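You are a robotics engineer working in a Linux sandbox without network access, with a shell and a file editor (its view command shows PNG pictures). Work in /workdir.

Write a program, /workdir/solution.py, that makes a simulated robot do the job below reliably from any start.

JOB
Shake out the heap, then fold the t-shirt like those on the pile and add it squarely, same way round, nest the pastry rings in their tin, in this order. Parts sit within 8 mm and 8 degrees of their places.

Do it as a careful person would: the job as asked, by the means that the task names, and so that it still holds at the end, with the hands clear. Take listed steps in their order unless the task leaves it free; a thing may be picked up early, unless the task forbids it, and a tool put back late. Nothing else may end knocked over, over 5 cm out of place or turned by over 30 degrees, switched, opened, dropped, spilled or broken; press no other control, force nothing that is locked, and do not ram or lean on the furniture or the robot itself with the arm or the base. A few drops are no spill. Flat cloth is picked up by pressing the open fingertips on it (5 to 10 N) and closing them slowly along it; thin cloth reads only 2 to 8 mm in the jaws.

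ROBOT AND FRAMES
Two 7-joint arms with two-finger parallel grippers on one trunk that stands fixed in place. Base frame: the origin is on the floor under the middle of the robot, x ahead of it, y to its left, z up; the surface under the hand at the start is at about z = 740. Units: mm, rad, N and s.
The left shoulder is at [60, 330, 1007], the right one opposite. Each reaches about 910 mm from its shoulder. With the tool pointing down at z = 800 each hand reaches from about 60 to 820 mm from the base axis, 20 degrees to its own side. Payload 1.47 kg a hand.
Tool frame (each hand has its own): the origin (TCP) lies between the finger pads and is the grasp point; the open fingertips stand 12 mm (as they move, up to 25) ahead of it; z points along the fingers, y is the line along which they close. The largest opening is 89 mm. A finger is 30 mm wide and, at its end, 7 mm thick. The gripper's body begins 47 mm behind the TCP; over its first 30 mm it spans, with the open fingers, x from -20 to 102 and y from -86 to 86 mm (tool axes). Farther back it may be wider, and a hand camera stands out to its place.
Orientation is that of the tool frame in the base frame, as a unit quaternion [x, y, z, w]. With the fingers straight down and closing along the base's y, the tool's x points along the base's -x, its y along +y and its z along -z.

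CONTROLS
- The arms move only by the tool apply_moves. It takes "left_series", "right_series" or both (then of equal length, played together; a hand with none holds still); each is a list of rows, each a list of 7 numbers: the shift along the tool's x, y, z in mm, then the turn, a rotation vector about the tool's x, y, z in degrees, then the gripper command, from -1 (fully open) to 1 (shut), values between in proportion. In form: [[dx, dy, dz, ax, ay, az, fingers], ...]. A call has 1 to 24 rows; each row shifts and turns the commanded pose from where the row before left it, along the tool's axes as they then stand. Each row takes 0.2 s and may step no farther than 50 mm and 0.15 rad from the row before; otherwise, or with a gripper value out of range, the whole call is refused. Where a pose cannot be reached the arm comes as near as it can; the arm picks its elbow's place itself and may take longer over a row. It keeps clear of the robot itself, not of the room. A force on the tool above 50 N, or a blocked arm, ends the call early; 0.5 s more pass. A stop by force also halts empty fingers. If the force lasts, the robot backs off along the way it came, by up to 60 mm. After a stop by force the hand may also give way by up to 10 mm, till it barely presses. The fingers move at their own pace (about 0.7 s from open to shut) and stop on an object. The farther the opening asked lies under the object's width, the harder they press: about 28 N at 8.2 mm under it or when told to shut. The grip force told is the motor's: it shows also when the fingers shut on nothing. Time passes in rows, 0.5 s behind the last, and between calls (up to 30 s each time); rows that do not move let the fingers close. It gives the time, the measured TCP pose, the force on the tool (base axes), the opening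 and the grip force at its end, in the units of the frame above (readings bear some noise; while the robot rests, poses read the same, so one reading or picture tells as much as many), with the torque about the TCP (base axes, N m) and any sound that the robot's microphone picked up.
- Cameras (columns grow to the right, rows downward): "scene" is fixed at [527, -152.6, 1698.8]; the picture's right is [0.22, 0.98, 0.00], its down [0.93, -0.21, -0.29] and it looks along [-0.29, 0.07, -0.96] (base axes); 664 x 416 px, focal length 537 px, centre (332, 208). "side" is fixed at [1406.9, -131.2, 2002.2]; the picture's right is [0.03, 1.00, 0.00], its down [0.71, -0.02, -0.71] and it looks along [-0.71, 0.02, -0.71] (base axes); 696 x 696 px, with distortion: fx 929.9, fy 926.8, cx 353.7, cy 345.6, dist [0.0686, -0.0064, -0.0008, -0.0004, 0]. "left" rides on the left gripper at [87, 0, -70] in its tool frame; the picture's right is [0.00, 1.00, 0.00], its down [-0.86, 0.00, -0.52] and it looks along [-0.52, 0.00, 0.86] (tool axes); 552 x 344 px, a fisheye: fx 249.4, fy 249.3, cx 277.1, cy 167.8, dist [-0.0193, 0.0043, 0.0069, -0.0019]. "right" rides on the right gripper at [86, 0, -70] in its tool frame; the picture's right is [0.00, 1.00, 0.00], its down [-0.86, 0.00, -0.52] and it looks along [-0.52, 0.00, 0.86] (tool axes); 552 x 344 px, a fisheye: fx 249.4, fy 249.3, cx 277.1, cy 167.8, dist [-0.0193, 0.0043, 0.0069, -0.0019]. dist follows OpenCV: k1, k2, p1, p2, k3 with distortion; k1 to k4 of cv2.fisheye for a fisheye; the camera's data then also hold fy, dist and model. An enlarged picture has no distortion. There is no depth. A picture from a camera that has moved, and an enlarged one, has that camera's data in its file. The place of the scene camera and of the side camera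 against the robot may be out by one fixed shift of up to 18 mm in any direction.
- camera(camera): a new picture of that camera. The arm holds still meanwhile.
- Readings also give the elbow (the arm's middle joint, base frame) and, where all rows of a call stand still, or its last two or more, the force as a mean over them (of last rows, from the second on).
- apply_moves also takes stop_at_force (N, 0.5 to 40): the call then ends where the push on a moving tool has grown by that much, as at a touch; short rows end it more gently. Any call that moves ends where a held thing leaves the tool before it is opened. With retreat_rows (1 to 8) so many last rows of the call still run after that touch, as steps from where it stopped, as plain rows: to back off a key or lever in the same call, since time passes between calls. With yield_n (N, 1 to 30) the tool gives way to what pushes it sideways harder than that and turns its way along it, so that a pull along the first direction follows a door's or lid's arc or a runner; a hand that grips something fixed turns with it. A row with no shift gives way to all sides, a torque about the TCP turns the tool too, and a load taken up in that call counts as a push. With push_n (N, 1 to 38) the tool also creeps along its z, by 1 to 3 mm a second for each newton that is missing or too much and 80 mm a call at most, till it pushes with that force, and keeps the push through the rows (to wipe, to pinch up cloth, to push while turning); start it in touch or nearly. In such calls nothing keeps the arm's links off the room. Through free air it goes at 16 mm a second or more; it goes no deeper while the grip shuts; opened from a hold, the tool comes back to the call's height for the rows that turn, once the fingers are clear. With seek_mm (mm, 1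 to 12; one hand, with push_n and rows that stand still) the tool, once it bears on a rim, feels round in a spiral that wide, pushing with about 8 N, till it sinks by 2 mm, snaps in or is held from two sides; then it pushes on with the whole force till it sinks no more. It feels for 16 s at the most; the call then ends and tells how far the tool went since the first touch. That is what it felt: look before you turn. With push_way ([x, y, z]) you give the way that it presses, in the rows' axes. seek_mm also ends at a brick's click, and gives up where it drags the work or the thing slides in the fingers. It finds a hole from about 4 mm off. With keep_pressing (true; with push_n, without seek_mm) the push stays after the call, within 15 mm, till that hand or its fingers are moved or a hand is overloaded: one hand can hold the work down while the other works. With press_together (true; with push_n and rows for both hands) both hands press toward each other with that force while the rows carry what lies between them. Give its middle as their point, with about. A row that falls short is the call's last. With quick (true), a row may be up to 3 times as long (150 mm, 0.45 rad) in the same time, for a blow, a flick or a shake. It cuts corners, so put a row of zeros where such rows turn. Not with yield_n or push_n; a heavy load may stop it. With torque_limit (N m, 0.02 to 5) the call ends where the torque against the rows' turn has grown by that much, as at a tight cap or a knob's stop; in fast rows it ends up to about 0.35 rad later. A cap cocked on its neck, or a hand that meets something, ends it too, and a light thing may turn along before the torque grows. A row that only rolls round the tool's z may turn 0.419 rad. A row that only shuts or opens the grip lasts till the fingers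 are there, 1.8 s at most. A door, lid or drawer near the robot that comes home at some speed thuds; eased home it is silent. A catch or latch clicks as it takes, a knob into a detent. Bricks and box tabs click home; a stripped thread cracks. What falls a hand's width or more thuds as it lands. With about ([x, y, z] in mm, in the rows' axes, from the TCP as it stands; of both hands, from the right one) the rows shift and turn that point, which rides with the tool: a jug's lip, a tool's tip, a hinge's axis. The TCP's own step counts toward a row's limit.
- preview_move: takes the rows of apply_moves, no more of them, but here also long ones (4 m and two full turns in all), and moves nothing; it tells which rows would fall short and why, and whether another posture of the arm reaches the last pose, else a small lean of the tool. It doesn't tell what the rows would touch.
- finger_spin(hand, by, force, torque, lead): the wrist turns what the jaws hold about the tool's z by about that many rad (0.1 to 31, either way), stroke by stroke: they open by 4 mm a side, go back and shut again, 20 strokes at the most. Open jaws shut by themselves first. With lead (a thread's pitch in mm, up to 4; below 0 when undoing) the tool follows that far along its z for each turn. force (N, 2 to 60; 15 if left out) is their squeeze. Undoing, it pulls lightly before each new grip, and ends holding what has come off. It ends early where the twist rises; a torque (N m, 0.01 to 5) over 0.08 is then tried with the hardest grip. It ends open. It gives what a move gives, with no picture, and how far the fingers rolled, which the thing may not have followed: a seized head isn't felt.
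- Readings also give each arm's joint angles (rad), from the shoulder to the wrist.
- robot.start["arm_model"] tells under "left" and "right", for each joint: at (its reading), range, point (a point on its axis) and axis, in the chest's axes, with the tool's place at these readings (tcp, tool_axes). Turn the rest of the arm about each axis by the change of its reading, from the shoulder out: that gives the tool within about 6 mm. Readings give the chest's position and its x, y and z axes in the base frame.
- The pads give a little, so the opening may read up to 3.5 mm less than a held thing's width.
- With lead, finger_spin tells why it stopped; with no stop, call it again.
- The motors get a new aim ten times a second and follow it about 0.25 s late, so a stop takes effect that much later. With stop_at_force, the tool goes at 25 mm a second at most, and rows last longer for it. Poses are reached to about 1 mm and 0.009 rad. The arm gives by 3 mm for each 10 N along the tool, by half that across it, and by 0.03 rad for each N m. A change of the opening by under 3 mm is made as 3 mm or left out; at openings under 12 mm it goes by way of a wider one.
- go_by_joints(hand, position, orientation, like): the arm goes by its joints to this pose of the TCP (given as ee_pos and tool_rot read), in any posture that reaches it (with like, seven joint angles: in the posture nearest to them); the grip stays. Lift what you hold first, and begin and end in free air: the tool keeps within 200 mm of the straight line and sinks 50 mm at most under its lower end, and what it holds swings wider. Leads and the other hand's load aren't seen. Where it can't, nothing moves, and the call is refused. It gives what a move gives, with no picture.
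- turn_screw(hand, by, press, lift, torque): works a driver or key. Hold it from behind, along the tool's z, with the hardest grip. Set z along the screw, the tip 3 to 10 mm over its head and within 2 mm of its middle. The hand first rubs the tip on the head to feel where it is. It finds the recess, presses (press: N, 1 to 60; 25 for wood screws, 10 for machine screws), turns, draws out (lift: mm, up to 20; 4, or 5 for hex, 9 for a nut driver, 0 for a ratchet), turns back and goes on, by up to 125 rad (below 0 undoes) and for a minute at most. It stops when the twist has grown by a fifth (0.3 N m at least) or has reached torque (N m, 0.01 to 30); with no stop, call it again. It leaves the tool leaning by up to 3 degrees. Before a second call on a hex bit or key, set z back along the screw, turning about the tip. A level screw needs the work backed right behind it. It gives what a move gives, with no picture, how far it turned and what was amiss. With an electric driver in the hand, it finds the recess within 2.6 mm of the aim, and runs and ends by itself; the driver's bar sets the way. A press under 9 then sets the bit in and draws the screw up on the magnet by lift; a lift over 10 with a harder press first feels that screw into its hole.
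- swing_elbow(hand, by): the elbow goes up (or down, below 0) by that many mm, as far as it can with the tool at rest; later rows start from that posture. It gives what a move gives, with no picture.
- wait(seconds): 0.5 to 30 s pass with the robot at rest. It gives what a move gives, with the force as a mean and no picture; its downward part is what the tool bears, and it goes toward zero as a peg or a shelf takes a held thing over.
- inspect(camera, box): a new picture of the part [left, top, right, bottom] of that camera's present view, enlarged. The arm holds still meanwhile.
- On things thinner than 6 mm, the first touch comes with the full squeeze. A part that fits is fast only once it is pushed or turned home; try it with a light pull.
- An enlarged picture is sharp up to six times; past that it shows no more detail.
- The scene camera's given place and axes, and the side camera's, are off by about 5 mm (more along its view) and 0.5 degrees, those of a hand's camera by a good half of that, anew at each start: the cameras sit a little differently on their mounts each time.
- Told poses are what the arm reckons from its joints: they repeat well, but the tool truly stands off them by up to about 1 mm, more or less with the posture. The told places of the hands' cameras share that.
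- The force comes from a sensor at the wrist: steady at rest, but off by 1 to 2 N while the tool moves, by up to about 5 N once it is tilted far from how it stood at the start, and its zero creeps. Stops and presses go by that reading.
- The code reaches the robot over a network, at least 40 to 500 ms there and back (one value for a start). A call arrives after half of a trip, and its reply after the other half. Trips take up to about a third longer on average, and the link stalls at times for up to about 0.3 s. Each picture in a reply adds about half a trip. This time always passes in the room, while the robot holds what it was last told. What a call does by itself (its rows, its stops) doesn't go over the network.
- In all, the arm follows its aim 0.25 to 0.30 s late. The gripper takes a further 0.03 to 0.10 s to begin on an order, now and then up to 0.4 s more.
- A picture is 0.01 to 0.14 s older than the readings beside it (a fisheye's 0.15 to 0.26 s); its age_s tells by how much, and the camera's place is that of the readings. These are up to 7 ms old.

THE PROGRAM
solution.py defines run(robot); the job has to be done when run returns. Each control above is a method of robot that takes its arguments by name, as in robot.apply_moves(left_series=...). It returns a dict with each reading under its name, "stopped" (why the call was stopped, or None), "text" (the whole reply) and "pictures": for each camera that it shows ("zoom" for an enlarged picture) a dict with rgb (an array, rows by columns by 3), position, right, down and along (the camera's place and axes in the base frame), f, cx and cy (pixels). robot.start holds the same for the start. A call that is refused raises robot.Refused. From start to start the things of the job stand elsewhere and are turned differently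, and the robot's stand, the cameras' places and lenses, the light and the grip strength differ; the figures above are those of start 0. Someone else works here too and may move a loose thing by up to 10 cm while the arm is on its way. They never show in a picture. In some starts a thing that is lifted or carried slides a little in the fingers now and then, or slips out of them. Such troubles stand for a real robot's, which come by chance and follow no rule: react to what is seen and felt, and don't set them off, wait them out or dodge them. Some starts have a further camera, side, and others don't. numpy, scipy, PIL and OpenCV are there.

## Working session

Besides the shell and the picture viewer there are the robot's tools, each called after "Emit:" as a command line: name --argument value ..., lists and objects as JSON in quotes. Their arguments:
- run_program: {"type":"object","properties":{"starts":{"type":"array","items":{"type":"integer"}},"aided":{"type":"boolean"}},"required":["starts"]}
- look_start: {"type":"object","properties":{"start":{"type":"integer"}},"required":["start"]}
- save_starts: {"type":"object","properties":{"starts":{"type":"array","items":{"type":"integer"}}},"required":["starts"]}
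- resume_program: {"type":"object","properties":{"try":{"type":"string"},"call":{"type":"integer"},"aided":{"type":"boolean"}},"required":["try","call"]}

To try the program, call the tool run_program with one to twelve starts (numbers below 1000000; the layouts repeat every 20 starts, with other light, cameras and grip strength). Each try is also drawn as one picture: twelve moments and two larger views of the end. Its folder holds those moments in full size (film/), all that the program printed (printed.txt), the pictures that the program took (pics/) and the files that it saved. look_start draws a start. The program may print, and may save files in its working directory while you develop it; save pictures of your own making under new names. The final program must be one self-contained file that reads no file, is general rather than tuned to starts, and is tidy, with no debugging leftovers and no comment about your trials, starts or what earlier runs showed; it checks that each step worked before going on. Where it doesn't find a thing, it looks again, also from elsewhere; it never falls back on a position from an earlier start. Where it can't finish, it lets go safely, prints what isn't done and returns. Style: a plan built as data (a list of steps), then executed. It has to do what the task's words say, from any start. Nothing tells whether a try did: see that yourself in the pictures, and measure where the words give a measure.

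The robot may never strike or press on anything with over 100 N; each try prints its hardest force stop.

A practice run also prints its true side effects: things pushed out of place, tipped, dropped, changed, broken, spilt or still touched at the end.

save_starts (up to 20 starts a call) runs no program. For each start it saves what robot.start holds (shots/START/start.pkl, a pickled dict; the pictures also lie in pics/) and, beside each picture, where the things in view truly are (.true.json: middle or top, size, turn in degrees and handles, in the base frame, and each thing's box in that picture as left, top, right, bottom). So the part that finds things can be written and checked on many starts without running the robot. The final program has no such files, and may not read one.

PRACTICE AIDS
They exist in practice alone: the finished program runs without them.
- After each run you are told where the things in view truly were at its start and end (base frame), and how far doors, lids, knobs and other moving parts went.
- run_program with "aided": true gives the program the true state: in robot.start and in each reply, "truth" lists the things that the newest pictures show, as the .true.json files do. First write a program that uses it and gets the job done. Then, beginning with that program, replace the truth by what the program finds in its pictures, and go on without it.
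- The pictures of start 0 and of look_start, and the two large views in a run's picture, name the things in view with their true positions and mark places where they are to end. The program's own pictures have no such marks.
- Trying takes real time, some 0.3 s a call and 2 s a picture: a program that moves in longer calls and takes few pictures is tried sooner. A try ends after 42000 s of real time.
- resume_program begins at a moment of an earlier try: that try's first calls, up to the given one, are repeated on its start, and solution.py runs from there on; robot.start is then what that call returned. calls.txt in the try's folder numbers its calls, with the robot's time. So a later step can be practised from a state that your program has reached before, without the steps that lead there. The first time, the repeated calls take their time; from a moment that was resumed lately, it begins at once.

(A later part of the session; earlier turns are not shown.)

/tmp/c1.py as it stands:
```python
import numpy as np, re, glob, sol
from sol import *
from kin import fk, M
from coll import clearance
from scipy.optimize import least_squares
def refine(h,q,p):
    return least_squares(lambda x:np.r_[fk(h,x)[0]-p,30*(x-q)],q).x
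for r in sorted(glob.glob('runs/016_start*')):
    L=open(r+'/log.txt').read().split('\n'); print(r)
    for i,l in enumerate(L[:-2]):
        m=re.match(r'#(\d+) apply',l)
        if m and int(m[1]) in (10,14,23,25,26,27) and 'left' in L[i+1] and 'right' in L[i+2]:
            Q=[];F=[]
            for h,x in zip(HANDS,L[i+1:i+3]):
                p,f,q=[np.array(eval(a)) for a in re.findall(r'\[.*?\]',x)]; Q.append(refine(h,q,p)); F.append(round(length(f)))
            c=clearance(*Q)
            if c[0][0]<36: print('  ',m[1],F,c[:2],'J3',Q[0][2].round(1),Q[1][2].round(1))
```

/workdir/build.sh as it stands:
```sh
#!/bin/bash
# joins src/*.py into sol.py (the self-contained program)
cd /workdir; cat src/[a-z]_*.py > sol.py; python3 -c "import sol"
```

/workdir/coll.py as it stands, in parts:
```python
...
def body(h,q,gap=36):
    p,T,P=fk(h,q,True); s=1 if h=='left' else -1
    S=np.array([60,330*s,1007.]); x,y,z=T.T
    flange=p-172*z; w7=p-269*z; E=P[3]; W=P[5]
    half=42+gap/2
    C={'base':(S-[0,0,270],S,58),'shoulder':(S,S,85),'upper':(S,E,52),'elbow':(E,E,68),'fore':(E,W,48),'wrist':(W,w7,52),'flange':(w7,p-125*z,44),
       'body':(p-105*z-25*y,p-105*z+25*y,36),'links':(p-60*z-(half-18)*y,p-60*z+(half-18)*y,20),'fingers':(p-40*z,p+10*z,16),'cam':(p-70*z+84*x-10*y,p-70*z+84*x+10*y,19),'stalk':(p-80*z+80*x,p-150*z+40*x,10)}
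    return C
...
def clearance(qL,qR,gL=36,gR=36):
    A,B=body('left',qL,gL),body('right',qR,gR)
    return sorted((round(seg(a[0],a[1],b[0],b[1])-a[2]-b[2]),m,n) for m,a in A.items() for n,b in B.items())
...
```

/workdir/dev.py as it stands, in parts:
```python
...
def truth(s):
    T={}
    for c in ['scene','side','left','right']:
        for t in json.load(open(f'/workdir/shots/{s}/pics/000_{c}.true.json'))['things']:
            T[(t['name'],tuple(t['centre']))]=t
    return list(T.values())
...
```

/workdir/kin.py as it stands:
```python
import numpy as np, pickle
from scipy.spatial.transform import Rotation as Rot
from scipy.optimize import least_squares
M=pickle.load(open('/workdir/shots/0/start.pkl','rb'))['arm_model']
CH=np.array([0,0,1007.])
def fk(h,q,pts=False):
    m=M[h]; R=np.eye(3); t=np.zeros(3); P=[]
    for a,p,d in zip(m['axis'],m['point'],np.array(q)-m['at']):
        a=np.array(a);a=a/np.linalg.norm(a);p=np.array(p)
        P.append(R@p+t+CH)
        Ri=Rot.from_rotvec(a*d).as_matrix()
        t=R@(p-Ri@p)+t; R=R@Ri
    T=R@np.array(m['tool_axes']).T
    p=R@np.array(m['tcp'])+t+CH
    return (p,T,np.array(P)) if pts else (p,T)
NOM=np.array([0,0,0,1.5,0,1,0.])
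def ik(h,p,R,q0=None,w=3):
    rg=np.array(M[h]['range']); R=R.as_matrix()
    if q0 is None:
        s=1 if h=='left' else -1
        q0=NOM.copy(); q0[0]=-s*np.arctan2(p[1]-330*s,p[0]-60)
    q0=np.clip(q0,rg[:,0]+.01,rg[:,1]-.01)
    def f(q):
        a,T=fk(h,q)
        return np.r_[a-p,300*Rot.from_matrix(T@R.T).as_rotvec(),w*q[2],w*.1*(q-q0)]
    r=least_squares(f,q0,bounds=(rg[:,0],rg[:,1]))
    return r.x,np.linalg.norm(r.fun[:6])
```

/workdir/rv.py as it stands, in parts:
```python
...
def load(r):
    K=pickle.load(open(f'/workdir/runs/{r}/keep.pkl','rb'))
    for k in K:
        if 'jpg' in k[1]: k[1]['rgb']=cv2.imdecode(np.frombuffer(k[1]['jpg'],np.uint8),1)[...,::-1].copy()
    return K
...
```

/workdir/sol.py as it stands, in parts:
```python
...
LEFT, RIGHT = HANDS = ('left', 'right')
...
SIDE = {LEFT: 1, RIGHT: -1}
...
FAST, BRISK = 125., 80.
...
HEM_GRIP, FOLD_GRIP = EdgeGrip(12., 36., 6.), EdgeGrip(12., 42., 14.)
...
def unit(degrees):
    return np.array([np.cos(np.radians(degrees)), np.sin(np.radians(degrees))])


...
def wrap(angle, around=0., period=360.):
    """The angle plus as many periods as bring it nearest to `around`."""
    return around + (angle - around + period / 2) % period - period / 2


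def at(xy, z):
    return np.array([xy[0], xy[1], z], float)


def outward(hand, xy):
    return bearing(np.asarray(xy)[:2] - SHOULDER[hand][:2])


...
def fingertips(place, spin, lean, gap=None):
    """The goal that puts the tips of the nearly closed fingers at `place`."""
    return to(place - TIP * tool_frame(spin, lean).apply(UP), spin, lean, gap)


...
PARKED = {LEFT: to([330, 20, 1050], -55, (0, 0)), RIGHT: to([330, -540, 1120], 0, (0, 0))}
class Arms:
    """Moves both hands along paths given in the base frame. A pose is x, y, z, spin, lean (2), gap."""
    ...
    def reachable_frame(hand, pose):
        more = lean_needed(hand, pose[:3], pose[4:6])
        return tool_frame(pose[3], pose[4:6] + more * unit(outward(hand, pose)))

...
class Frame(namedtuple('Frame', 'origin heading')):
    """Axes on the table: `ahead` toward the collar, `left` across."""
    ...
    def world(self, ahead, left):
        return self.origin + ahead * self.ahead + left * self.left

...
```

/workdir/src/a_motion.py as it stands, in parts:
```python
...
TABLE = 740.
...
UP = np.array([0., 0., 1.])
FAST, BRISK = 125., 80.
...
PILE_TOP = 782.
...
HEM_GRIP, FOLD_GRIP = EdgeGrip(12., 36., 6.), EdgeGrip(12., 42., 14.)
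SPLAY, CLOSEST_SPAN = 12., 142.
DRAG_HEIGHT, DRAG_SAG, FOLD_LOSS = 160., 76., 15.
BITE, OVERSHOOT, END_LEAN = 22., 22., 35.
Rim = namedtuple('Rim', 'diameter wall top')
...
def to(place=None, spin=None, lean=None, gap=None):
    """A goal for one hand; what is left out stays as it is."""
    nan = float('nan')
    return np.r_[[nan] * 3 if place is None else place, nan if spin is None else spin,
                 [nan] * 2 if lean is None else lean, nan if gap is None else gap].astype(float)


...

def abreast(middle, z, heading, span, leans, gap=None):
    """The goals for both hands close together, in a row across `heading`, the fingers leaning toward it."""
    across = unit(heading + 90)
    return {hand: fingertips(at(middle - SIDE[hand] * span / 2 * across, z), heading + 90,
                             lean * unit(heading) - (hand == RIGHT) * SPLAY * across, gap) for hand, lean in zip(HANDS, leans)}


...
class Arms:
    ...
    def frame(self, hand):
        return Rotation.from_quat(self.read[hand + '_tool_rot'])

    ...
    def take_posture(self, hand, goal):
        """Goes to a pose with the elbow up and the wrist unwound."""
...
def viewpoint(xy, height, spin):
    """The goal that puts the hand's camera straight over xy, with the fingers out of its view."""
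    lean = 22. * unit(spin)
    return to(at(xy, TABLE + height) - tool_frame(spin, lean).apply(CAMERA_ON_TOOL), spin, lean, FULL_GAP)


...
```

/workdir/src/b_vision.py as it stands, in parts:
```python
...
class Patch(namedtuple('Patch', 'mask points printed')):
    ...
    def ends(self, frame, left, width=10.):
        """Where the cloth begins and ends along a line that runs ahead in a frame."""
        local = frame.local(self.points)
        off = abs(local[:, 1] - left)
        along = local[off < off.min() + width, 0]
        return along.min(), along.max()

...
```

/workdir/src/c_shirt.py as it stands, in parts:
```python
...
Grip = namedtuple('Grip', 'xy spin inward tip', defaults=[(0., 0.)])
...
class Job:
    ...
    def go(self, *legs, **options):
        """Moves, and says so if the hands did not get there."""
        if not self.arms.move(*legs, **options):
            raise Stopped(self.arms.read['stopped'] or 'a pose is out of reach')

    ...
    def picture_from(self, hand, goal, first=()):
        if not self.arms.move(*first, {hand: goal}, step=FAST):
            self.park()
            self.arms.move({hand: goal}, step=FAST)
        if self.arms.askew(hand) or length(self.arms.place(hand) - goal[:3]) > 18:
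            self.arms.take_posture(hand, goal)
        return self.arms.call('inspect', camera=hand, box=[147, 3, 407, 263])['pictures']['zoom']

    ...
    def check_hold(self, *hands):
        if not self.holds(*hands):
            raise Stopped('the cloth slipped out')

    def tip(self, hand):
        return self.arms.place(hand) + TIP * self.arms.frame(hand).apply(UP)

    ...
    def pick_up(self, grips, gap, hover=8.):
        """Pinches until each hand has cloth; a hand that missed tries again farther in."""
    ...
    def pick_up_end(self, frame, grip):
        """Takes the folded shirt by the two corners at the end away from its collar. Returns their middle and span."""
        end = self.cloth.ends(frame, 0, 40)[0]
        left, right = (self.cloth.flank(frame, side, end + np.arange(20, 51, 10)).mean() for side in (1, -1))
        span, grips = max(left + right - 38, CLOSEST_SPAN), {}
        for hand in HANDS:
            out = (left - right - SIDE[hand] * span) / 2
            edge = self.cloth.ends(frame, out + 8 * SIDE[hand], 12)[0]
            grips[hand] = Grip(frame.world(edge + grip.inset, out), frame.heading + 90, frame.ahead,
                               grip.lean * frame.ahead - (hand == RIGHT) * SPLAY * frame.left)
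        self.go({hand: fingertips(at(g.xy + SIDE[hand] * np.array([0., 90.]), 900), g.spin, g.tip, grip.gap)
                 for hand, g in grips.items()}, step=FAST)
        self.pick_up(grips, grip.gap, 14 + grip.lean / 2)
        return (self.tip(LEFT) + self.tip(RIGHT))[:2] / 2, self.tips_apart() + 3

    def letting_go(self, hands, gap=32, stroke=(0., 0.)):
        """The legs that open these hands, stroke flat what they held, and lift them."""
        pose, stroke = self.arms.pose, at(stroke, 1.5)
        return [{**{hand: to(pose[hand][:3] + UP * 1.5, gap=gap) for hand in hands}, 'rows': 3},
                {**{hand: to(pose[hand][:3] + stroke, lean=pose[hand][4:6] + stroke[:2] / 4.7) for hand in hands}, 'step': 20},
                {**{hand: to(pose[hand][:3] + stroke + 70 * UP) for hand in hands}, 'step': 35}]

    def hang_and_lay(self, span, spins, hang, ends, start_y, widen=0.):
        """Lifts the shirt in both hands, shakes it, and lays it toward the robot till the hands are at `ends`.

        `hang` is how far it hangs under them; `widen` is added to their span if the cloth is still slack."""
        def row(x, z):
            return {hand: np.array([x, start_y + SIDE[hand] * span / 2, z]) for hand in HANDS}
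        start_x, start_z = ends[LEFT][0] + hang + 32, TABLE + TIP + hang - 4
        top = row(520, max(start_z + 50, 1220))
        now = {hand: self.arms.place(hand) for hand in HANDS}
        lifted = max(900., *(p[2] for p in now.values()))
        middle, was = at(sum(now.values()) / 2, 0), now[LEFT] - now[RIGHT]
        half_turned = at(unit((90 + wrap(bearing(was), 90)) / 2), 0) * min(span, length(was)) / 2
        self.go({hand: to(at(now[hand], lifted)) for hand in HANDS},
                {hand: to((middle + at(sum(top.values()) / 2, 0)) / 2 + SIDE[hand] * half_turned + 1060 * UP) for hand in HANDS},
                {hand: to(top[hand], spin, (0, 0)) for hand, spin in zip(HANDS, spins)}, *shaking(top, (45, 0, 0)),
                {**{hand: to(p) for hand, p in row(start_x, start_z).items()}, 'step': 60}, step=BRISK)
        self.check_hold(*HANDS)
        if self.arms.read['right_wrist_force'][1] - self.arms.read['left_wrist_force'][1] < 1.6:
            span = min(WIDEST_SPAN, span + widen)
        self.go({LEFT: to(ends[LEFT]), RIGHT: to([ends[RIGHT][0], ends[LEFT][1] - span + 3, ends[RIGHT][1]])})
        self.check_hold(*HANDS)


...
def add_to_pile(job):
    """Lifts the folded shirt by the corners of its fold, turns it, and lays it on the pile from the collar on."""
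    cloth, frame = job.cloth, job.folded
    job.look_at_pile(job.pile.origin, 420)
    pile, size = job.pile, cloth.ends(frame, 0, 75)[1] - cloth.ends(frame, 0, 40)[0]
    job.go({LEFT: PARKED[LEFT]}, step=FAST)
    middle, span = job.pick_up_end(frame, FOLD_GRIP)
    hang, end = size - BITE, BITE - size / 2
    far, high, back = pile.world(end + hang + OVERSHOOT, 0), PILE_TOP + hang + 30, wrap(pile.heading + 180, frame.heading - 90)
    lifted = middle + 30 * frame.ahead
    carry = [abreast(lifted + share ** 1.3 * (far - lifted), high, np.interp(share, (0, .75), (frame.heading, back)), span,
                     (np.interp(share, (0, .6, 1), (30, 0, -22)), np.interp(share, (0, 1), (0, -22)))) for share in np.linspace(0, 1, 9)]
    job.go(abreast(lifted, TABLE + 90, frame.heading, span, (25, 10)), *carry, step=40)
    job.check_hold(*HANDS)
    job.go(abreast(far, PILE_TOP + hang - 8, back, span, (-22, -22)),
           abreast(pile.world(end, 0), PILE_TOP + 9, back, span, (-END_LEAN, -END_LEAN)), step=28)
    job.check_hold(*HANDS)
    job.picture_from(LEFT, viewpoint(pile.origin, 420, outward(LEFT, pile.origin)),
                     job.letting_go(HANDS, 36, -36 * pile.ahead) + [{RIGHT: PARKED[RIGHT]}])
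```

```bash
cd /workdir; sed -i "s/'cam':(p-70\*z+84\*x-10\*y,p-70\*z+84\*x+10\*y,19)/'cam':(p-80*z+104*x-10*y,p-80*z+104*x+10*y,29)/" coll.py; python3 /tmp/c1.py | head -12; cat > /tmp/c2.py <<'E'
import numpy as np, sol
from sol import *
from kin import ik
from coll import clearance
from dev import truth
piles=[]
for S in range(20):
    t=[x for x in truth(S) if x['name'].startswith('folded') and x['centre'][2]>760]
    if t: piles.append(Frame(np.array(t[0]['centre'][:2]),t[0].get('yaw',t[0].get('turn'))+90))
print([(p.origin.astype(int).tolist(),int(p.heading)) for p in piles])
def pose(h,g):
    out=outward(h,g); q=np.radians([-SIDE[h]*out,0,0,110,0,70,SIDE[h]*(g[3]-out)])
    gs=np.linspace(np.r_[g[:4],0,0],g[:6],4)
    for x in gs: q,e=ik(h,x[:3],Arms.reachable_frame(h,x),q,w=3)
    return q
def row(mid,z,heading,span,lean,sl,sr):
    a=unit(heading+90)
    return [fingertips(at(mid-SIDE[h]*span/2*a,z),heading+90,lean*unit(heading)+s*a) for h,s in ((LEFT,sl),(RIGHT,-sr))]
for lean in (10,20,30):
  for sl,sr in ((0,24),(8,18),(14,12),(10,22)):
    R=[]
    for p in piles:
        G=row(p.world(22-114,0),791,wrap(p.heading+180,-180),148,-lean,sl,sr); Q=[pose(h,g) for h,g in zip(HANDS,G)]
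        R.append((Q[0][5],Q[1][5],Q[0][4],Q[1][4],Q[1][6],clearance(*Q)[0][0]))
    R=np.array(R); print(lean,sl,sr,'min',R.min(0).round(2),'max',R.max(0).round(2))
E
python3 /tmp/c2.py
```

```text
runs/016_start45
   14 [0, 1] [(5, 'cam', 'body'), (8, 'cam', 'flange')] J3 0.1 0.3
   23 [16, 16] [(3, 'cam', 'body'), (6, 'cam', 'flange')] J3 0.3 0.7
   25 [4, 1] [(-17, 'cam', 'body'), (-11, 'cam', 'links')] J3 0.5 0.5
runs/016_start46
   14 [0, 0] [(4, 'cam', 'body'), (8, 'cam', 'flange')] J3 0.2 0.3
   23 [0, 0] [(4, 'cam', 'body'), (8, 'cam', 'flange')] J3 0.4 0.7
   25 [0, 0] [(5, 'cam', 'body'), (9, 'cam', 'flange')] J3 0.5 0.6
   26 [0, 0] [(2, 'cam', 'body'), (5, 'cam', 'flange')] J3 0.4 0.5
   27 [0, 0] [(-1, 'cam', 'body'), (4, 'cam', 'flange')] J3 -0.0 -0.8
runs/016_start47
   14 [1, 1] [(3, 'cam', 'body'), (7, 'cam', 'flange')] J3 0.2 0.4
[([666, 32], 5), ([686, -41], -2), ([646, 10], -11), ([634, -9], 1), ([680, -32], 4), ([611, -72], 12), ([670, -4], -9), ([608, -20], -24), ([589, -19], -6), ([675, -4], -2), ([627, 59], 0), ([644, -44], 1), ([690, 15], -17), ([627, 33], 14), ([620, -33], -8), ([639, 41], 0), ([617, 36], 10), ([614, -19], 4), ([583, 43], 8), ([609, -22], -17)]
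10 0 24 min [ 0.48  0.06 -0.23  0.67  0.9  32.  ] max [ 6.50e-01  6.00e-01 -2.00e-02  1.01e+00  1.83e+00  3.20e+01]
10 8 18 min [ 0.33  0.15 -0.1   0.15  1.07 34.  ] max [ 0.6   0.52  0.28  0.65  2.43 34.  ]
10 14 12 min [ 0.26  0.29  0.07 -0.11  1.27 32.  ] max [ 0.63  0.49  0.47  0.44  2.66 32.  ]
10 10 22 min [ 0.3   0.07 -0.06  0.53  0.95 46.  ] max [ 0.61  0.57  0.35  0.89  2.08 46.  ]
20 0 24 min [ 0.21 -0.2  -0.67 -0.26  0.57 31.  ] max [ 0.55  0.43 -0.06  1.61  2.61 31.  ]
20 8 18 min [ 1.1e-01 -2.0e-02 -5.8e-01 -7.4e-01  7.3e-01  3.3e+01] max [ 0.34  0.32  0.5   1.02  3.05 33.  ]
20 14 12 min [-2.0e-02  5.0e-02 -5.8e-01 -6.9e-01  9.8e-01  3.1e+01] max [ 0.37  0.25  0.78  0.79  3.05 31.  ]
20 10 22 min [ 0.09 -0.15 -0.57  0.05  0.62 45.  ] max [ 0.32  0.39  0.61  1.47  2.37 45.  ]
30 0 24 min [-7.00e-02 -4.80e-01 -1.31e+00 -4.60e-01 -2.00e-02  2.90e+01] max [ 0.54  0.36 -0.49  2.13  2.47 29.  ]
30 8 18 min [-9.00e-02 -3.50e-01 -1.58e+00 -6.50e-01  3.00e-02  3.10e+01] max [ 0.36  0.22  1.31  2.05  3.05 31.  ]
30 14 12 min [-0.26 -0.29 -1.98 -1.19  0.15 29.  ] max [ 0.23  0.08  1.56  1.68  3.05 29.  ]
30 10 22 min [-2.10e-01 -4.30e-01 -1.66e+00 -3.40e-01 -2.00e-02  4.30e+01] max [ 0.31  0.31  1.44  2.14  2.38 43.  ]
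```

```bash
cd /workdir; sed -n '/STEP fold_second/,$p' runs/012_start27/log.txt | grep -vE "inspect|KEEP|camera" | cut -c1-330 | head -70; python3 - <<'E'
from rv import load
K=load('012_start27'); print([(i,k[0][:12]) for i,k in enumerate(K) if k[0] in('fold_in_half','add_to_pile','fold_second_side')])
E
```

```text
STEP fold_second_side call 70 t 190.5
#71 apply_moves 8s t=193.0 {'quick': True} 
     left 2 [405.1, -99.9, 901.6] F [0.3, -0.4, -0.5] open 31.6 q [0.8, 0.3, 0.2, 1.8, -0.1, 1.0, -0.6]
#72 apply_moves 27s t=195.8 {'quick': True} 
     left 6 [442.9, -160.1, 770.3] F [0.2, -0.6, -0.2] open 31.6 q [0.8, 0.8, 0.1, 1.5, -0.1, 0.9, -0.5]
     right 6 [572.9, -452.3, 772.0] F [0.0, 0.0, -0.1] open 32.1 q [-0.4, 0.5, 0.2, 2.0, -0.1, 0.7, 1.4]
#73 apply_moves 91s t=199.1 {'push_n': 8} 
     left 13 [445.5, -164.5, 767.0] F [-1.2, 0.6, 8.4] open 3.5 q [0.8, 0.8, 0.1, 1.5, -0.1, 0.8, -0.5]
     right 13 [574.0, -452.2, 767.2] F [-1.5, 0.9, 8.4] open 2.4 q [-0.4, 0.5, 0.2, 2.0, -0.1, 0.6, 1.4]
#74 apply_moves 77s t=201.7 {} 
     left 9 [368.0, -163.3, 770.2] F [0.0, -0.5, -0.2] open 3.5 q [1.5, 0.6, -0.3, 1.9, -0.9, 0.6, 0.5]
     right 9 [305.3, -465.3, 775.9] F [0.3, -0.1, 0.2] open 1.9 q [-0.2, -0.3, -0.3, 3.1, 0.6, 0.1, 0.5]
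     truth {"centre": [345, -377, 748], "corners": [[267, -570, 747], [442, -560, 750], [399, -144, 742], [255, -154, 749]], "top_z": 769, "own_corners": [[325, -163, 762], [393, -160, 748], [320, -483, 752], [389, -493, 750]], "lies_open": 0.5, "neck": [356, -571, 742]}
#76 apply_moves 65s t=205.4 {'quick': True} 
     left 12 [329.9, 19.8, 1050.6] F [0.2, -0.5, -0.3] open 32.4 q [1.3, -0.3, -0.4, 2.0, -0.1, 1.3, -0.0]
     right 12 [331.7, -364.5, 1114.0] F [-0.3, 0.0, 0.6] open 88.8 q [-0.1, -1.0, -0.0, 2.5, 0.0, 1.3, -0.1]
     truth {"centre": [346, -378, 747], "corners": [[267, -570, 747], [444, -559, 747], [402, -143, 750], [255, -154, 749]], "top_z": 769, "own_corners": [[325, -163, 762], [402, -158, 753], [318, -479, 764], [391, -495, 750]], "lies_open": 0.51, "neck": [356, -571, 742]}
  folded Frame(origin=array([ 345.01827337, -149.32080445]), heading=np.float64(-88.77160939525767)) pile Frame(origin=array([602.37609863, -17.70788574]), heading=-23.355560302734432) span 371.5
STEP fold_in_half call 77 t 205.4
#78 apply_moves 12s t=207.4 {'quick': True} 
     right 5 [334.6, -153.3, 780.8] F [0.1, 0.0, -0.4] open 40.5 q [-0.2, -0.1, 0.8, 2.7, -0.1, 0.5, 0.7]
#79 apply_moves 105s t=211.3 {'push_n': 8} 
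     right 16 [338.5, -157.2, 767.6] F [0.3, -2.2, 8.9] open 7.6 q [-0.2, 0.0, 0.8, 2.7, -0.2, 0.5, 0.8]
#80 apply_moves 98s t=214.9 {} 
     right 13 [351.3, -515.3, 782.2] F [0.4, 0.2, 0.7] open 3.2 q [-0.4, 0.2, -0.3, 2.4, 0.5, 0.9, -1.1]
     truth {"centre": [348, -433, 755], "corners": [[265, -558, 746], [443, -550, 746], [430, -342, 769], [261, -347, 756]], "top_z": 805, "own_corners": [[344, -510, 770], [356, -421, 763], [315, -472, 755], [390, -485, 748]], "lies_open": 0.29, "neck": [355, -562, 742]}
     truth {"centre": [348, -433, 755], "corners": [[265, -558, 746], [443, -550, 746], [430, -342, 769], [261, -347, 756]], "top_z": 805, "own_corners": [[344, -510, 770], [356, -421, 763], [315, -471, 755], [390, -485, 748]], "lies_open": 0.29, "neck": [355, -562, 742]}
#83 apply_moves 77s t=218.4 {'quick': True} 
     right 9 [327.7, -461.4, 1073.2] F [-0.2, -0.2, -0.1] open 88.3 q [-0.4, -0.9, -0.1, 2.6, 0.1, 1.2, -0.5]
     truth {"centre": [348, -432, 754], "corners": [[265, -558, 746], [443, -550, 746], [430, -340, 766], [261, -345, 754]], "top_z": 802, "own_corners": [[337, -524, 757], [356, -417, 762], [313, -468, 756], [390, -485, 749]], "lies_open": 0.29, "neck": [355, -562, 742]}
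  folded Frame(origin=array([ 345.01827337, -149.32080445]), heading=np.float64(-88.77160939525767)) pile Frame(origin=array([602.37609863, -17.70788574]), heading=-23.355560302734432) span 371.5
STEP add_to_pile call 84 t 218.4
#85 apply_moves 7s t=220.8 {'quick': True} 
     left 3 [556.9, 11.2, 1061.8] F [-0.1, 0.1, -0.5] open 88.3 q [1.1, 0.1, -0.6, 1.8, 0.1, 0.9, -0.1]
     right 3 [330.4, -540.2, 1119.8] F [-0.1, 0.1, 0.1] open 88.3 q [-0.4, -0.4, -0.2, 2.0, -0.1, 1.6, -0.6]
#86 go_by_joints 7s t=223.1 {'hand': 'left'} 
     left 0 [557.2, 11.2, 1062.9] F [0.0, -0.2, -0.6] open 88.3 q [0.6, 0.1, -0.0, 1.8, 0.0, 0.9, -0.0]
     truth {"centre": [348, -432, 754], "corners": [[265, -558, 746], [443, -550, 746], [430, -340, 766], [261, -345, 754]], "top_z": 802, "own_corners": [[337, -524, 757], [356, -417, 762], [313, -468, 756], [390, -485, 749]], "lies_open": 0.29, "neck": [355, -562, 742]}
#88 apply_moves 15s t=225.5 {'quick': True} 
     left 7 [347.0, -312.1, 786.9] F [0.2, 0.1, -0.6] open 64.5 q [1.0, 0.8, 0.2, 1.6, 0.2, 0.4, 1.0]
#89 apply_moves 94s t=228.8 {} 
     left 11 [347.9, -311.2, 771.2] F [0.0, -0.8, 2.2] open 4.3 q [1.0, 0.8, 0.2, 1.6, 0.2, 0.4, 0.9]
     truth {"centre": [348, -421, 752], "corners": [[267, -555, 747], [444, -546, 747], [429, -326, 761], [260, -337, 750]], "top_z": 796, "own_corners": [[337, -510, 763], [361, -396, 763], [312, -463, 759], [392, -480, 748]], "lies_open": 0.31, "neck": [356, -558, 742]}
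     truth {"centre": [348, -421, 752], "corners": [[267, -555, 747], [444, -546, 747], [429, -326, 761], [260, -337, 750]], "top_z": 796, "own_corners": [[337, -510, 763], [361, -396, 763], [312, -463, 759], [392, -480, 748]], "lies_open": 0.31, "neck": [356, -558, 742]}
#92 apply_moves 94s t=232.7 {} 
     left 10 [347.4, -340.5, 1069.1] F [0.2, 0.1, -1.3] open 4.3 q [1.1, 0.7, 0.1, 0.9, 0.0, 1.2, 1.2]
     truth {"centre": [353, -343, 899], "corners": [[417, -385, 958], [424, -294, 806], [290, -272, 784], [321, -423, 870]], "top_z": 1067, "own_corners": [[353, -411, 847], [368, -382, 940], [424, -347, 800], [278, -341, 777]], "lies_open": 0.14, "neck": [384, -344, 752]}
     truth {"centre": [353, -346, 899], "corners": [[389, -412, 847], [417, -291, 816], [292, -281, 782], [317, -419, 875]], "top_z": 1067, "own_corners": [[355, -415, 848], [369, -384, 940], [424, -353, 801], [280, -350, 776]], "lies_open": 0.14, "neck": [385, -346, 752]}
#95 apply_moves 134s t=238.2 {} 
     left 18 [717.0, -67.1, 1075.7] F [-0.4, -0.2, -1.1] open 4.3 q [0.4, 0.8, 0.3, 0.8, -0.3, 1.1, -1.3]
     truth {"centre": [731, -72, 905], "corners": [[684, -137, 965], [795, -130, 820], [742, 39, 803], [656, -27, 862]], "top_z": 1073, "own_corners": [[670, -57, 853], [693, -85, 945], [708, -146, 814], [738, 32, 793]], "lies_open": 0.15, "neck": [729, -106, 758]}
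     truth {"centre": [733, -73, 905], "corners": [[685, -138, 965], [799, -132, 821], [745, 37, 803], [658, -29, 861]], "top_z": 1073, "own_corners": [[673, -59, 852], [694, -85, 944], [712, -148, 814], [741, 30, 792]], "lies_open": 0.15, "neck": [734, -108, 758]}
#98 apply_moves 111s t=242.4 {} 
     left 15 [490.0, 29.9, 810.0] F [0.2, 0.4, -0.3] open 4.3 q [1.7, 0.9, -1.2, 2.5, -0.7, -0.7, -0.3]
     truth {"centre": [640, -32, 795], "corners": [[537, -81, 786], [735, -113, 767], [752, 71, 753], [499, 37, 806]], "top_z": 831, "own_corners": [[644, -53, 789], [592, -34, 788], [682, -132, 753], [744, 60, 750]], "lies_open": 0.31, "neck": [712, -105, 747]}
     truth {"centre": [640, -32, 795], "corners": [[537, -81, 786], [735, -113, 767], [752, 71, 753], [499, 37, 806]], "top_z": 831, "own_corners": [[644, -53, 789], [592, -34, 788], [682, -132, 753], [744, 60, 750]], "lies_open": 0.31, "neck": [712, -105, 747]}
#101 apply_moves 46s t=245.5 {} 
     left 9 [442.2, 51.8, 912.4] F [-0.2, 0.2, -0.7] open 34.0 q [2.4, 0.4, -1.9, 2.7, -1.0, -0.3, -0.3]
#102 apply_moves 8s t=247.8 {'quick': True} 
     left 4 [558.7, 9.0, 1063.6] F [-0.1, 0.0, -0.4] open 88.8 q [2.6, -0.2, -2.0, 1.8, -0.3, 0.9, 0.2]
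#103 go_by_joints 10s t=251.0 {'hand': 'left'} 
     left 0 [558.6, 10.1, 1062.8] F [-0.2, 0.1, -0.6] open 88.8 q [0.6, 0.1, -0.1, 1.8, 0.0, 0.9, -0.0]
     truth {"centre": [642, -32, 794], "corners": [[537, -81, 786], [733, -113, 761], [754, 71, 749], [493, 24, 800]], "top_z": 832, "own_corners": [[646, -53, 789], [594, -34, 789], [681, -129, 753], [746, 60, 748]], "lies_open": 0.31, "neck": [707, -103, 746]}
  folded Frame(origin=array([ 345.01827337, -149.32080445]), heading=np.float64(-88.77160939525767)) pile Frame(origin=array([604.21069336, -19.0909729 ]), heading=-23.355560302734432) span 371.5
[(14, 'fold_second_'), (15, 'fold_second_'), (16, 'fold_in_half'), (17, 'fold_in_half'), (18, 'fold_in_half'), (19, 'add_to_pile'), (20, 'add_to_pile'), (21, 'add_to_pile'), (22, 'add_to_pile'), (23, 'add_to_pile'), (24, 'add_to_pile'), (25, 'add_to_pile'), (26, 'add_to_pile'), (27, 'add_to_pile'), (28, 'add_to_pile')]
```

```bash
cd /workdir; python3 rv.py /tmp/a.png 4 400 012_start27:15,16,17,18,20,21,23,24,26,27,28 012_start22:-2
```

```text
(no output)
```

View /tmp/a.png

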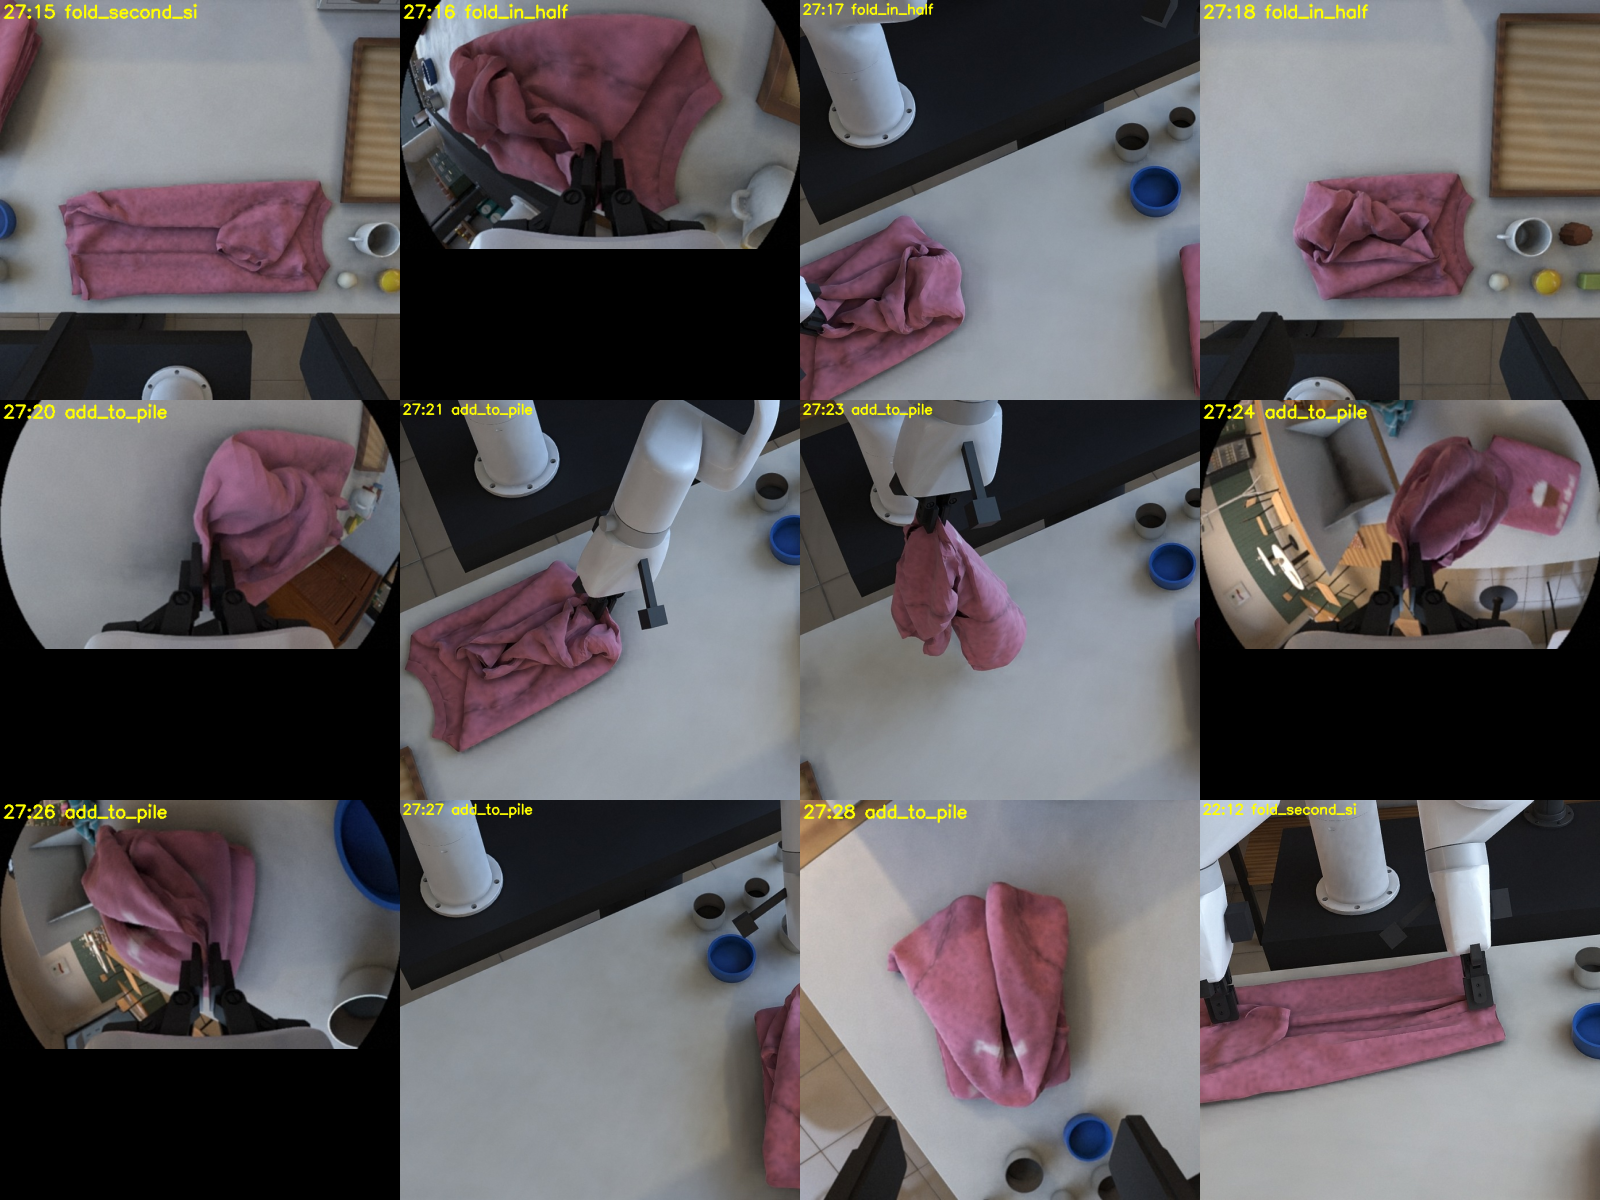

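```bash
cd /workdir; python3 - <<'E'
p='src/a_motion.py'; s=open(p).read()
s=s.replace("SPLAY, CLOSEST_SPAN = 12., 142.","SPLAY, CLOSEST_SPAN = 24., 140.")
s=s.replace("BITE, OVERSHOOT, END_LEAN = 22., 22., 35.","BITE, OVERSHOOT, END_LEAN, END_HEIGHT = 22., 22., 10., 16.")
s=s.replace('''def abreast(middle, z, heading, span, leans, gap=None):
    """The goals for both hands close together, in a row across `heading`, the fingers leaning toward it."""
    across = unit(heading + 90)
    return {hand: fingertips(at(middle - SIDE[hand] * span / 2 * across, z), heading + 90,
                             lean * unit(heading) - (hand == RIGHT) * SPLAY * across, gap) for hand, lean in zip(HANDS, leans)}
''','''def abreast(middle, z, heading, span, leans, splays=(0., SPLAY)):
    """The goals for both hands in a row across `heading`, the fingers leaning toward it and the wrists splayed apart."""
    inward = {hand: SIDE[hand] * unit(heading + 90) for hand in HANDS}
    return {hand: fingertips(at(middle - span / 2 * inward[hand], z), heading + 90, lean * unit(heading) + splay * inward[hand])
            for hand, lean, splay in zip(HANDS, leans, splays)}
''')
open(p,'w').write(s)
p='src/c_shirt.py'; s=open(p).read()
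a=s.index("        span, grips = max(left + right - 38"); b=s.index("        return (self.tip(LEFT) + self.tip(RIGHT))[:2] / 2")
s=s[:a]+'''        span, lean = max(left + right - 38, CLOSEST_SPAN), grip.lean * frame.ahead
        for hand in (RIGHT, LEFT):
            out = (left - right - SIDE[hand] * span) / 2
            xy = frame.world(self.cloth.ends(frame, out + 8 * SIDE[hand], 12)[0] + grip.inset, out)
            above = fingertips(at(xy - 30 * frame.left * SIDE[hand], 900), frame.heading + 90, lean, grip.gap)
            if hand == RIGHT:
                self.arms.take_posture(RIGHT, above)
            else:
                self.go({RIGHT: fingertips(self.tip(RIGHT) + 9 * UP, frame.heading + 90, lean - SPLAY * frame.left)},
                        {LEFT: above, 'step': FAST})
            self.pick_up({hand: Grip(xy, frame.heading + 90, frame.ahead, lean)}, grip.gap, 14 + grip.lean / 2)
'''+s[b:]
a=s.index("    carry = [abreast("); b=s.index("    job.picture_from(LEFT, viewpoint(pile.origin, 420")
s=s[:a]+'''    carry = [abreast(lifted + share ** 1.3 * (far - lifted), high, np.interp(share, (0, .75), (frame.heading, back)), span,
                     (np.interp(share, (0, .6, 1), (30, 0, -22)), np.interp(share, (0, 1), (0, -22))), (9, 19))
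             for share in np.linspace(0, 1, 9)]
    job.go(abreast(lifted, TABLE + 90, frame.heading, span, (25, 10)), *carry, step=40)
    job.check_hold(*HANDS)
    job.go(abreast(far, PILE_TOP + hang - 8, back, span, (-22, -22), (9, 19)),
           abreast(pile.world(end, 0), PILE_TOP + END_HEIGHT, back, span, (-END_LEAN, -END_LEAN), (9, 17)), step=28)
    job.check_hold(*HANDS)
'''+s[b:]
s=s.replace("job.letting_go(HANDS, 36, -36 * pile.ahead)","job.letting_go(HANDS, 28, -32 * pile.ahead)")
s=s.replace("""        self.go({hand: to(at(now[hand], lifted)) for hand in HANDS},
                {hand: to((middle + at(sum(top.values()) / 2, 0)) / 2 + SIDE[hand] * half_turned + 1060 * UP) for hand in HANDS},
""","""        halfway = {hand: (middle + at(sum(top.values()) / 2, 0)) / 2 + SIDE[hand] * half_turned + 1060 * UP for hand in HANDS}
        self.go({hand: to(at(.7 * now[hand] + .3 * halfway[hand], lifted)) for hand in HANDS}, {hand: to(halfway[hand]) for hand in HANDS},
""")
open(p,'w').write(s)
E
./build.sh; python3 dry.py 0 0 v | tail -42 | cut -c1-170
```

```text
   50 go_by_joints 0 [330, 20, 1050] [424, -146, 924] [32, 89]  114
  call 51 clear [-18, -3, 15] ((-18, 'cam', 'wrist'), 1)
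   51 apply_moves 3 [330, 20, 1050] [394, -149, 781] [32, 36]  116
  call 52 clear [15, 15, 15, 15, 15, 15, 15, 15, 15, 15, 15, 15, 15, 15, 15] ((15, 'cam', 'wrist'), 1)
   52 apply_moves 15 [330, 20, 1050] [396, -149, 781] [32, 3] push 120
  call 53 clear [25, 33, 27, -16, -18, -1] ((-18, 'cam', 'fore'), 5)
   53 apply_moves 6 [225, -167, 924] [405, -148, 788] [36, 3]  122
  call 54 clear [10, 21, 25] ((10, 'wrist', 'fore'), 1)
   54 apply_moves 3 [255, -163, 781] [405, -148, 788] [36, 3]  123
  call 55 clear [25, 25, 25, 25, 25, 25, 25, 25, 23, 25, 23, 25, 23, 25, 23] ((23, 'cam', 'links'), 9)
   55 apply_moves 15 [256, -163, 781] [405, -148, 788] [3, 3] push 127
  call 56 clear [25, 27, 27, 27, 27, 28, 28, 28, 29, 30, 31, 32, 33, 34, 36, 37, 39, 42, 46] ((25, 'cam', 'links'), 1)
  call 56 J6 [np.float64(0.14), np.float64(1.1)]
   56 apply_moves 19 [268, -305, 783] [422, -310, 782] [3, 3]  131
  call 57 clear [43, 40, 38, 38, 38, 38, 38, 85, 151, 222, 298, 218, 151, 110] ((38, 'cam', 'links'), 3)
  call 57 J6 [np.float64(0.1), np.float64(1.14)]
   57 apply_moves 14 [330, 20, 1050] [313, -270, 1073] [32, 89]  135
   58 inspect 0 [330, 20, 1050] [313, -270, 1073] [32, 89]  135
   59 apply_moves 3 [621, 60, 1063] [313, -270, 1073] [89, 89]  137
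   60 inspect 0 [621, 60, 1063] [313, -270, 1073] [89, 89]  137
   61 apply_moves 3 [330, 20, 1050] [313, -270, 1073] [89, 89]  139
   62 go_by_joints 0 [330, 20, 1050] [426, -151, 923] [89, 89]  139
  call 63 clear [-37, -16, 6] ((-37, 'cam', 'wrist'), 1)
   63 apply_moves 3 [330, 20, 1050] [396, -154, 784] [89, 42]  140
  call 64 clear [6, 6, 6, 6, 6, 6, 6, 6, 6, 6, 6, 6, 6, 6, 6, 6, 6, 6] ((6, 'cam', 'wrist'), 1)
   64 apply_moves 18 [330, 20, 1050] [397, -154, 784] [89, 3] push 145
  call 65 clear [13, 15, 10, -31, -25, 17] ((-31, 'cam', 'fore'), 4)
   65 apply_moves 6 [227, -172, 923] [407, -153, 791] [42, 3]  147
  call 66 clear [23, 24, 24] ((23, 'wrist', 'fore'), 1)
   66 apply_moves 3 [256, -169, 784] [407, -153, 791] [42, 3]  148
  call 67 clear [24, 24, 24, 24, 24, 24, 24, 24, 24, 23, 24, 23, 24, 23, 24, 23, 24, 23] ((23, 'cam', 'links'), 10)
   67 apply_moves 18 [258, -169, 784] [407, -153, 791] [3, 3] push 152
  call 68 clear [24, 27, 28, 30, 31, 34, 37, 35, 35, 36, 34, 34, 35, 34, 33, 35, 33, 33, 34, 33, 33, 34, 33, 33] ((24, 'cam', 'links'), 1)
   68 apply_moves 24 [618, 33, 1039] [641, -119, 1037] [3, 3]  158
  call 69 clear [33, 33, 33, 33, 32, 32, 34] ((32, 'cam', 'body'), 5)
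   69 apply_moves 7 [788, 122, 1037] [802, -32, 1036] [3, 3]  160
  call 70 clear [33, 33, 31, 31, 31, 31, 31, 30, 30, 30, 30, 29, 29] ((29, 'cam', 'body'), 12)
   70 apply_moves 13 [569, 104, 821] [582, -50, 821] [3, 3]  164
  call 71 clear [29, 29, 29, 29, 29, 29, 29, 112, 206, 310, 419, 456, 455, 454, 451] ((29, 'cam', 'body'), 1)
   71 apply_moves 15 [621, 60, 1063] [330, -540, 1120] [89, 28]  167
   72 inspect 0 [621, 60, 1063] [330, -540, 1120] [89, 28]  168
0 [] 167.80000000000004 72 Frame(origin=array([ 323.70954561, -147.07626345]), heading=np.float64(-83.9541560503469))
```

```bash
cd /workdir; python3 - <<'E'
p='src/c_shirt.py'; s=open(p).read()
a=s.index("        span, lean = max(left + right - 38"); b=s.index("        return (self.tip(LEFT) + self.tip(RIGHT))[:2] / 2")
s=s[:a]+'''        span, spin, lean, grips = max(left + right - 38, CLOSEST_SPAN), frame.heading + 90, grip.lean * frame.ahead, {}
        for hand in HANDS:
            out = (left - right - SIDE[hand] * span) / 2
            edge = self.cloth.ends(frame, out + 8 * SIDE[hand], 12)[0]
            grips[hand] = Grip(frame.world(edge + grip.inset, out), spin, frame.ahead, lean)

        def beside(hand, shift):
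            return fingertips(at(grips[hand].xy + shift, 890), spin, lean, grip.gap)
        self.go({LEFT: beside(LEFT, (-20, 220))}, step=FAST)
        self.arms.take_posture(RIGHT, beside(RIGHT, (0, -30)))
        self.pick_up({RIGHT: grips[RIGHT]}, grip.gap, 14 + grip.lean / 2)
        self.go({RIGHT: fingertips(self.tip(RIGHT) + 9 * UP, spin, lean - SPLAY * frame.left)}, {LEFT: beside(LEFT, (-20, 70)), 'step': BRISK})
        self.pick_up({LEFT: grips[LEFT]}, grip.gap, 14 + grip.lean / 2)
'''+s[b:]
s=s.replace("""    job.go({LEFT: PARKED[LEFT]}, step=FAST)
    middle, span = job.pick_up_end(frame, FOLD_GRIP)""","""    middle, span = job.pick_up_end(frame, FOLD_GRIP)""")
open(p,'w').write(s)
E
./build.sh; python3 dry.py 0 0 v | grep -B0 -A1 "  call" | cut -c1-150 | grep -v "^--"
```

```text
  call 38 clear [20, 26, 34] ((20, 'wrist', 'upper'), 1)
   38 apply_moves 3 [267, -246, 772] [624, -217, 772] [36, 36]  86
  call 39 clear [34, 34, 34, 34, 34, 34, 34, 34, 34, 34, 34, 34, 34] ((34, 'wrist', 'upper'), 1)
   39 apply_moves 13 [268, -246, 772] [625, -217, 772] [3, 3] push 89
  call 40 clear [17, 2, 22, 58, 104, 120, 145, 166, 166, 168, 174, 188, 196, 180, 196, 180, 188, 194, 201, 207] ((2, 'wrist', 'fore'), 2)
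   40 apply_moves 20 [619, -178, 1095] [619, -544, 1095] [3, 3]  94
  call 55 clear [10, 21, 25] ((10, 'wrist', 'fore'), 1)
   55 apply_moves 3 [255, -163, 781] [405, -148, 788] [36, 3]  124
  call 56 clear [25, 25, 25, 25, 25, 25, 25, 25, 23, 25, 23, 25, 23, 25, 23] ((23, 'cam', 'links'), 9)
   56 apply_moves 15 [256, -163, 781] [405, -148, 788] [3, 3] push 128
  call 57 clear [25, 27, 27, 27, 27, 28, 28, 28, 29, 30, 31, 32, 33, 34, 36, 37, 39, 42, 46] ((25, 'cam', 'links'), 1)
  call 57 J6 [np.float64(0.14), np.float64(1.1)]
   57 apply_moves 19 [268, -305, 783] [422, -310, 782] [3, 3]  132
  call 58 clear [43, 40, 38, 38, 38, 38, 38, 85, 151, 222, 298, 218, 151, 110] ((38, 'cam', 'links'), 3)
  call 58 J6 [np.float64(0.1), np.float64(1.14)]
   58 apply_moves 14 [330, 20, 1050] [313, -270, 1073] [32, 89]  136
  call 66 clear [108, 125, 140, 82, 41] ((41, 'cam', 'wrist'), 5)
   66 apply_moves 5 [236, -99, 913] [407, -153, 791] [42, 3]  148
  call 67 clear [23, 24, 24] ((23, 'wrist', 'fore'), 1)
   67 apply_moves 3 [256, -169, 784] [407, -153, 791] [42, 3]  149
  call 68 clear [24, 24, 24, 24, 24, 24, 24, 24, 24, 23, 24, 23, 24, 23, 24, 23, 24, 23] ((23, 'cam', 'links'), 10)
   68 apply_moves 18 [258, -169, 784] [407, -153, 791] [3, 3] push 154
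  call 69 clear [24, 27, 28, 30, 31, 34, 37, 35, 35, 36, 34, 34, 35, 34, 33, 35, 33, 33, 34, 33, 33, 34, 33, 33] ((24, 'cam', 'links'), 1)
   69 apply_moves 24 [618, 33, 1039] [641, -119, 1037] [3, 3]  159
  call 70 clear [33, 33, 33, 33, 32, 32, 34] ((32, 'cam', 'body'), 5)
   70 apply_moves 7 [788, 122, 1037] [802, -32, 1036] [3, 3]  161
  call 71 clear [33, 33, 31, 31, 31, 31, 31, 30, 30, 30, 30, 29, 29] ((29, 'cam', 'body'), 12)
   71 apply_moves 13 [569, 104, 821] [582, -50, 821] [3, 3]  165
  call 72 clear [29, 29, 29, 29, 29, 29, 29, 112, 206, 310, 419, 456, 455, 454, 451] ((29, 'cam', 'body'), 1)
   72 apply_moves 15 [621, 60, 1063] [330, -540, 1120] [89, 28]  169
```

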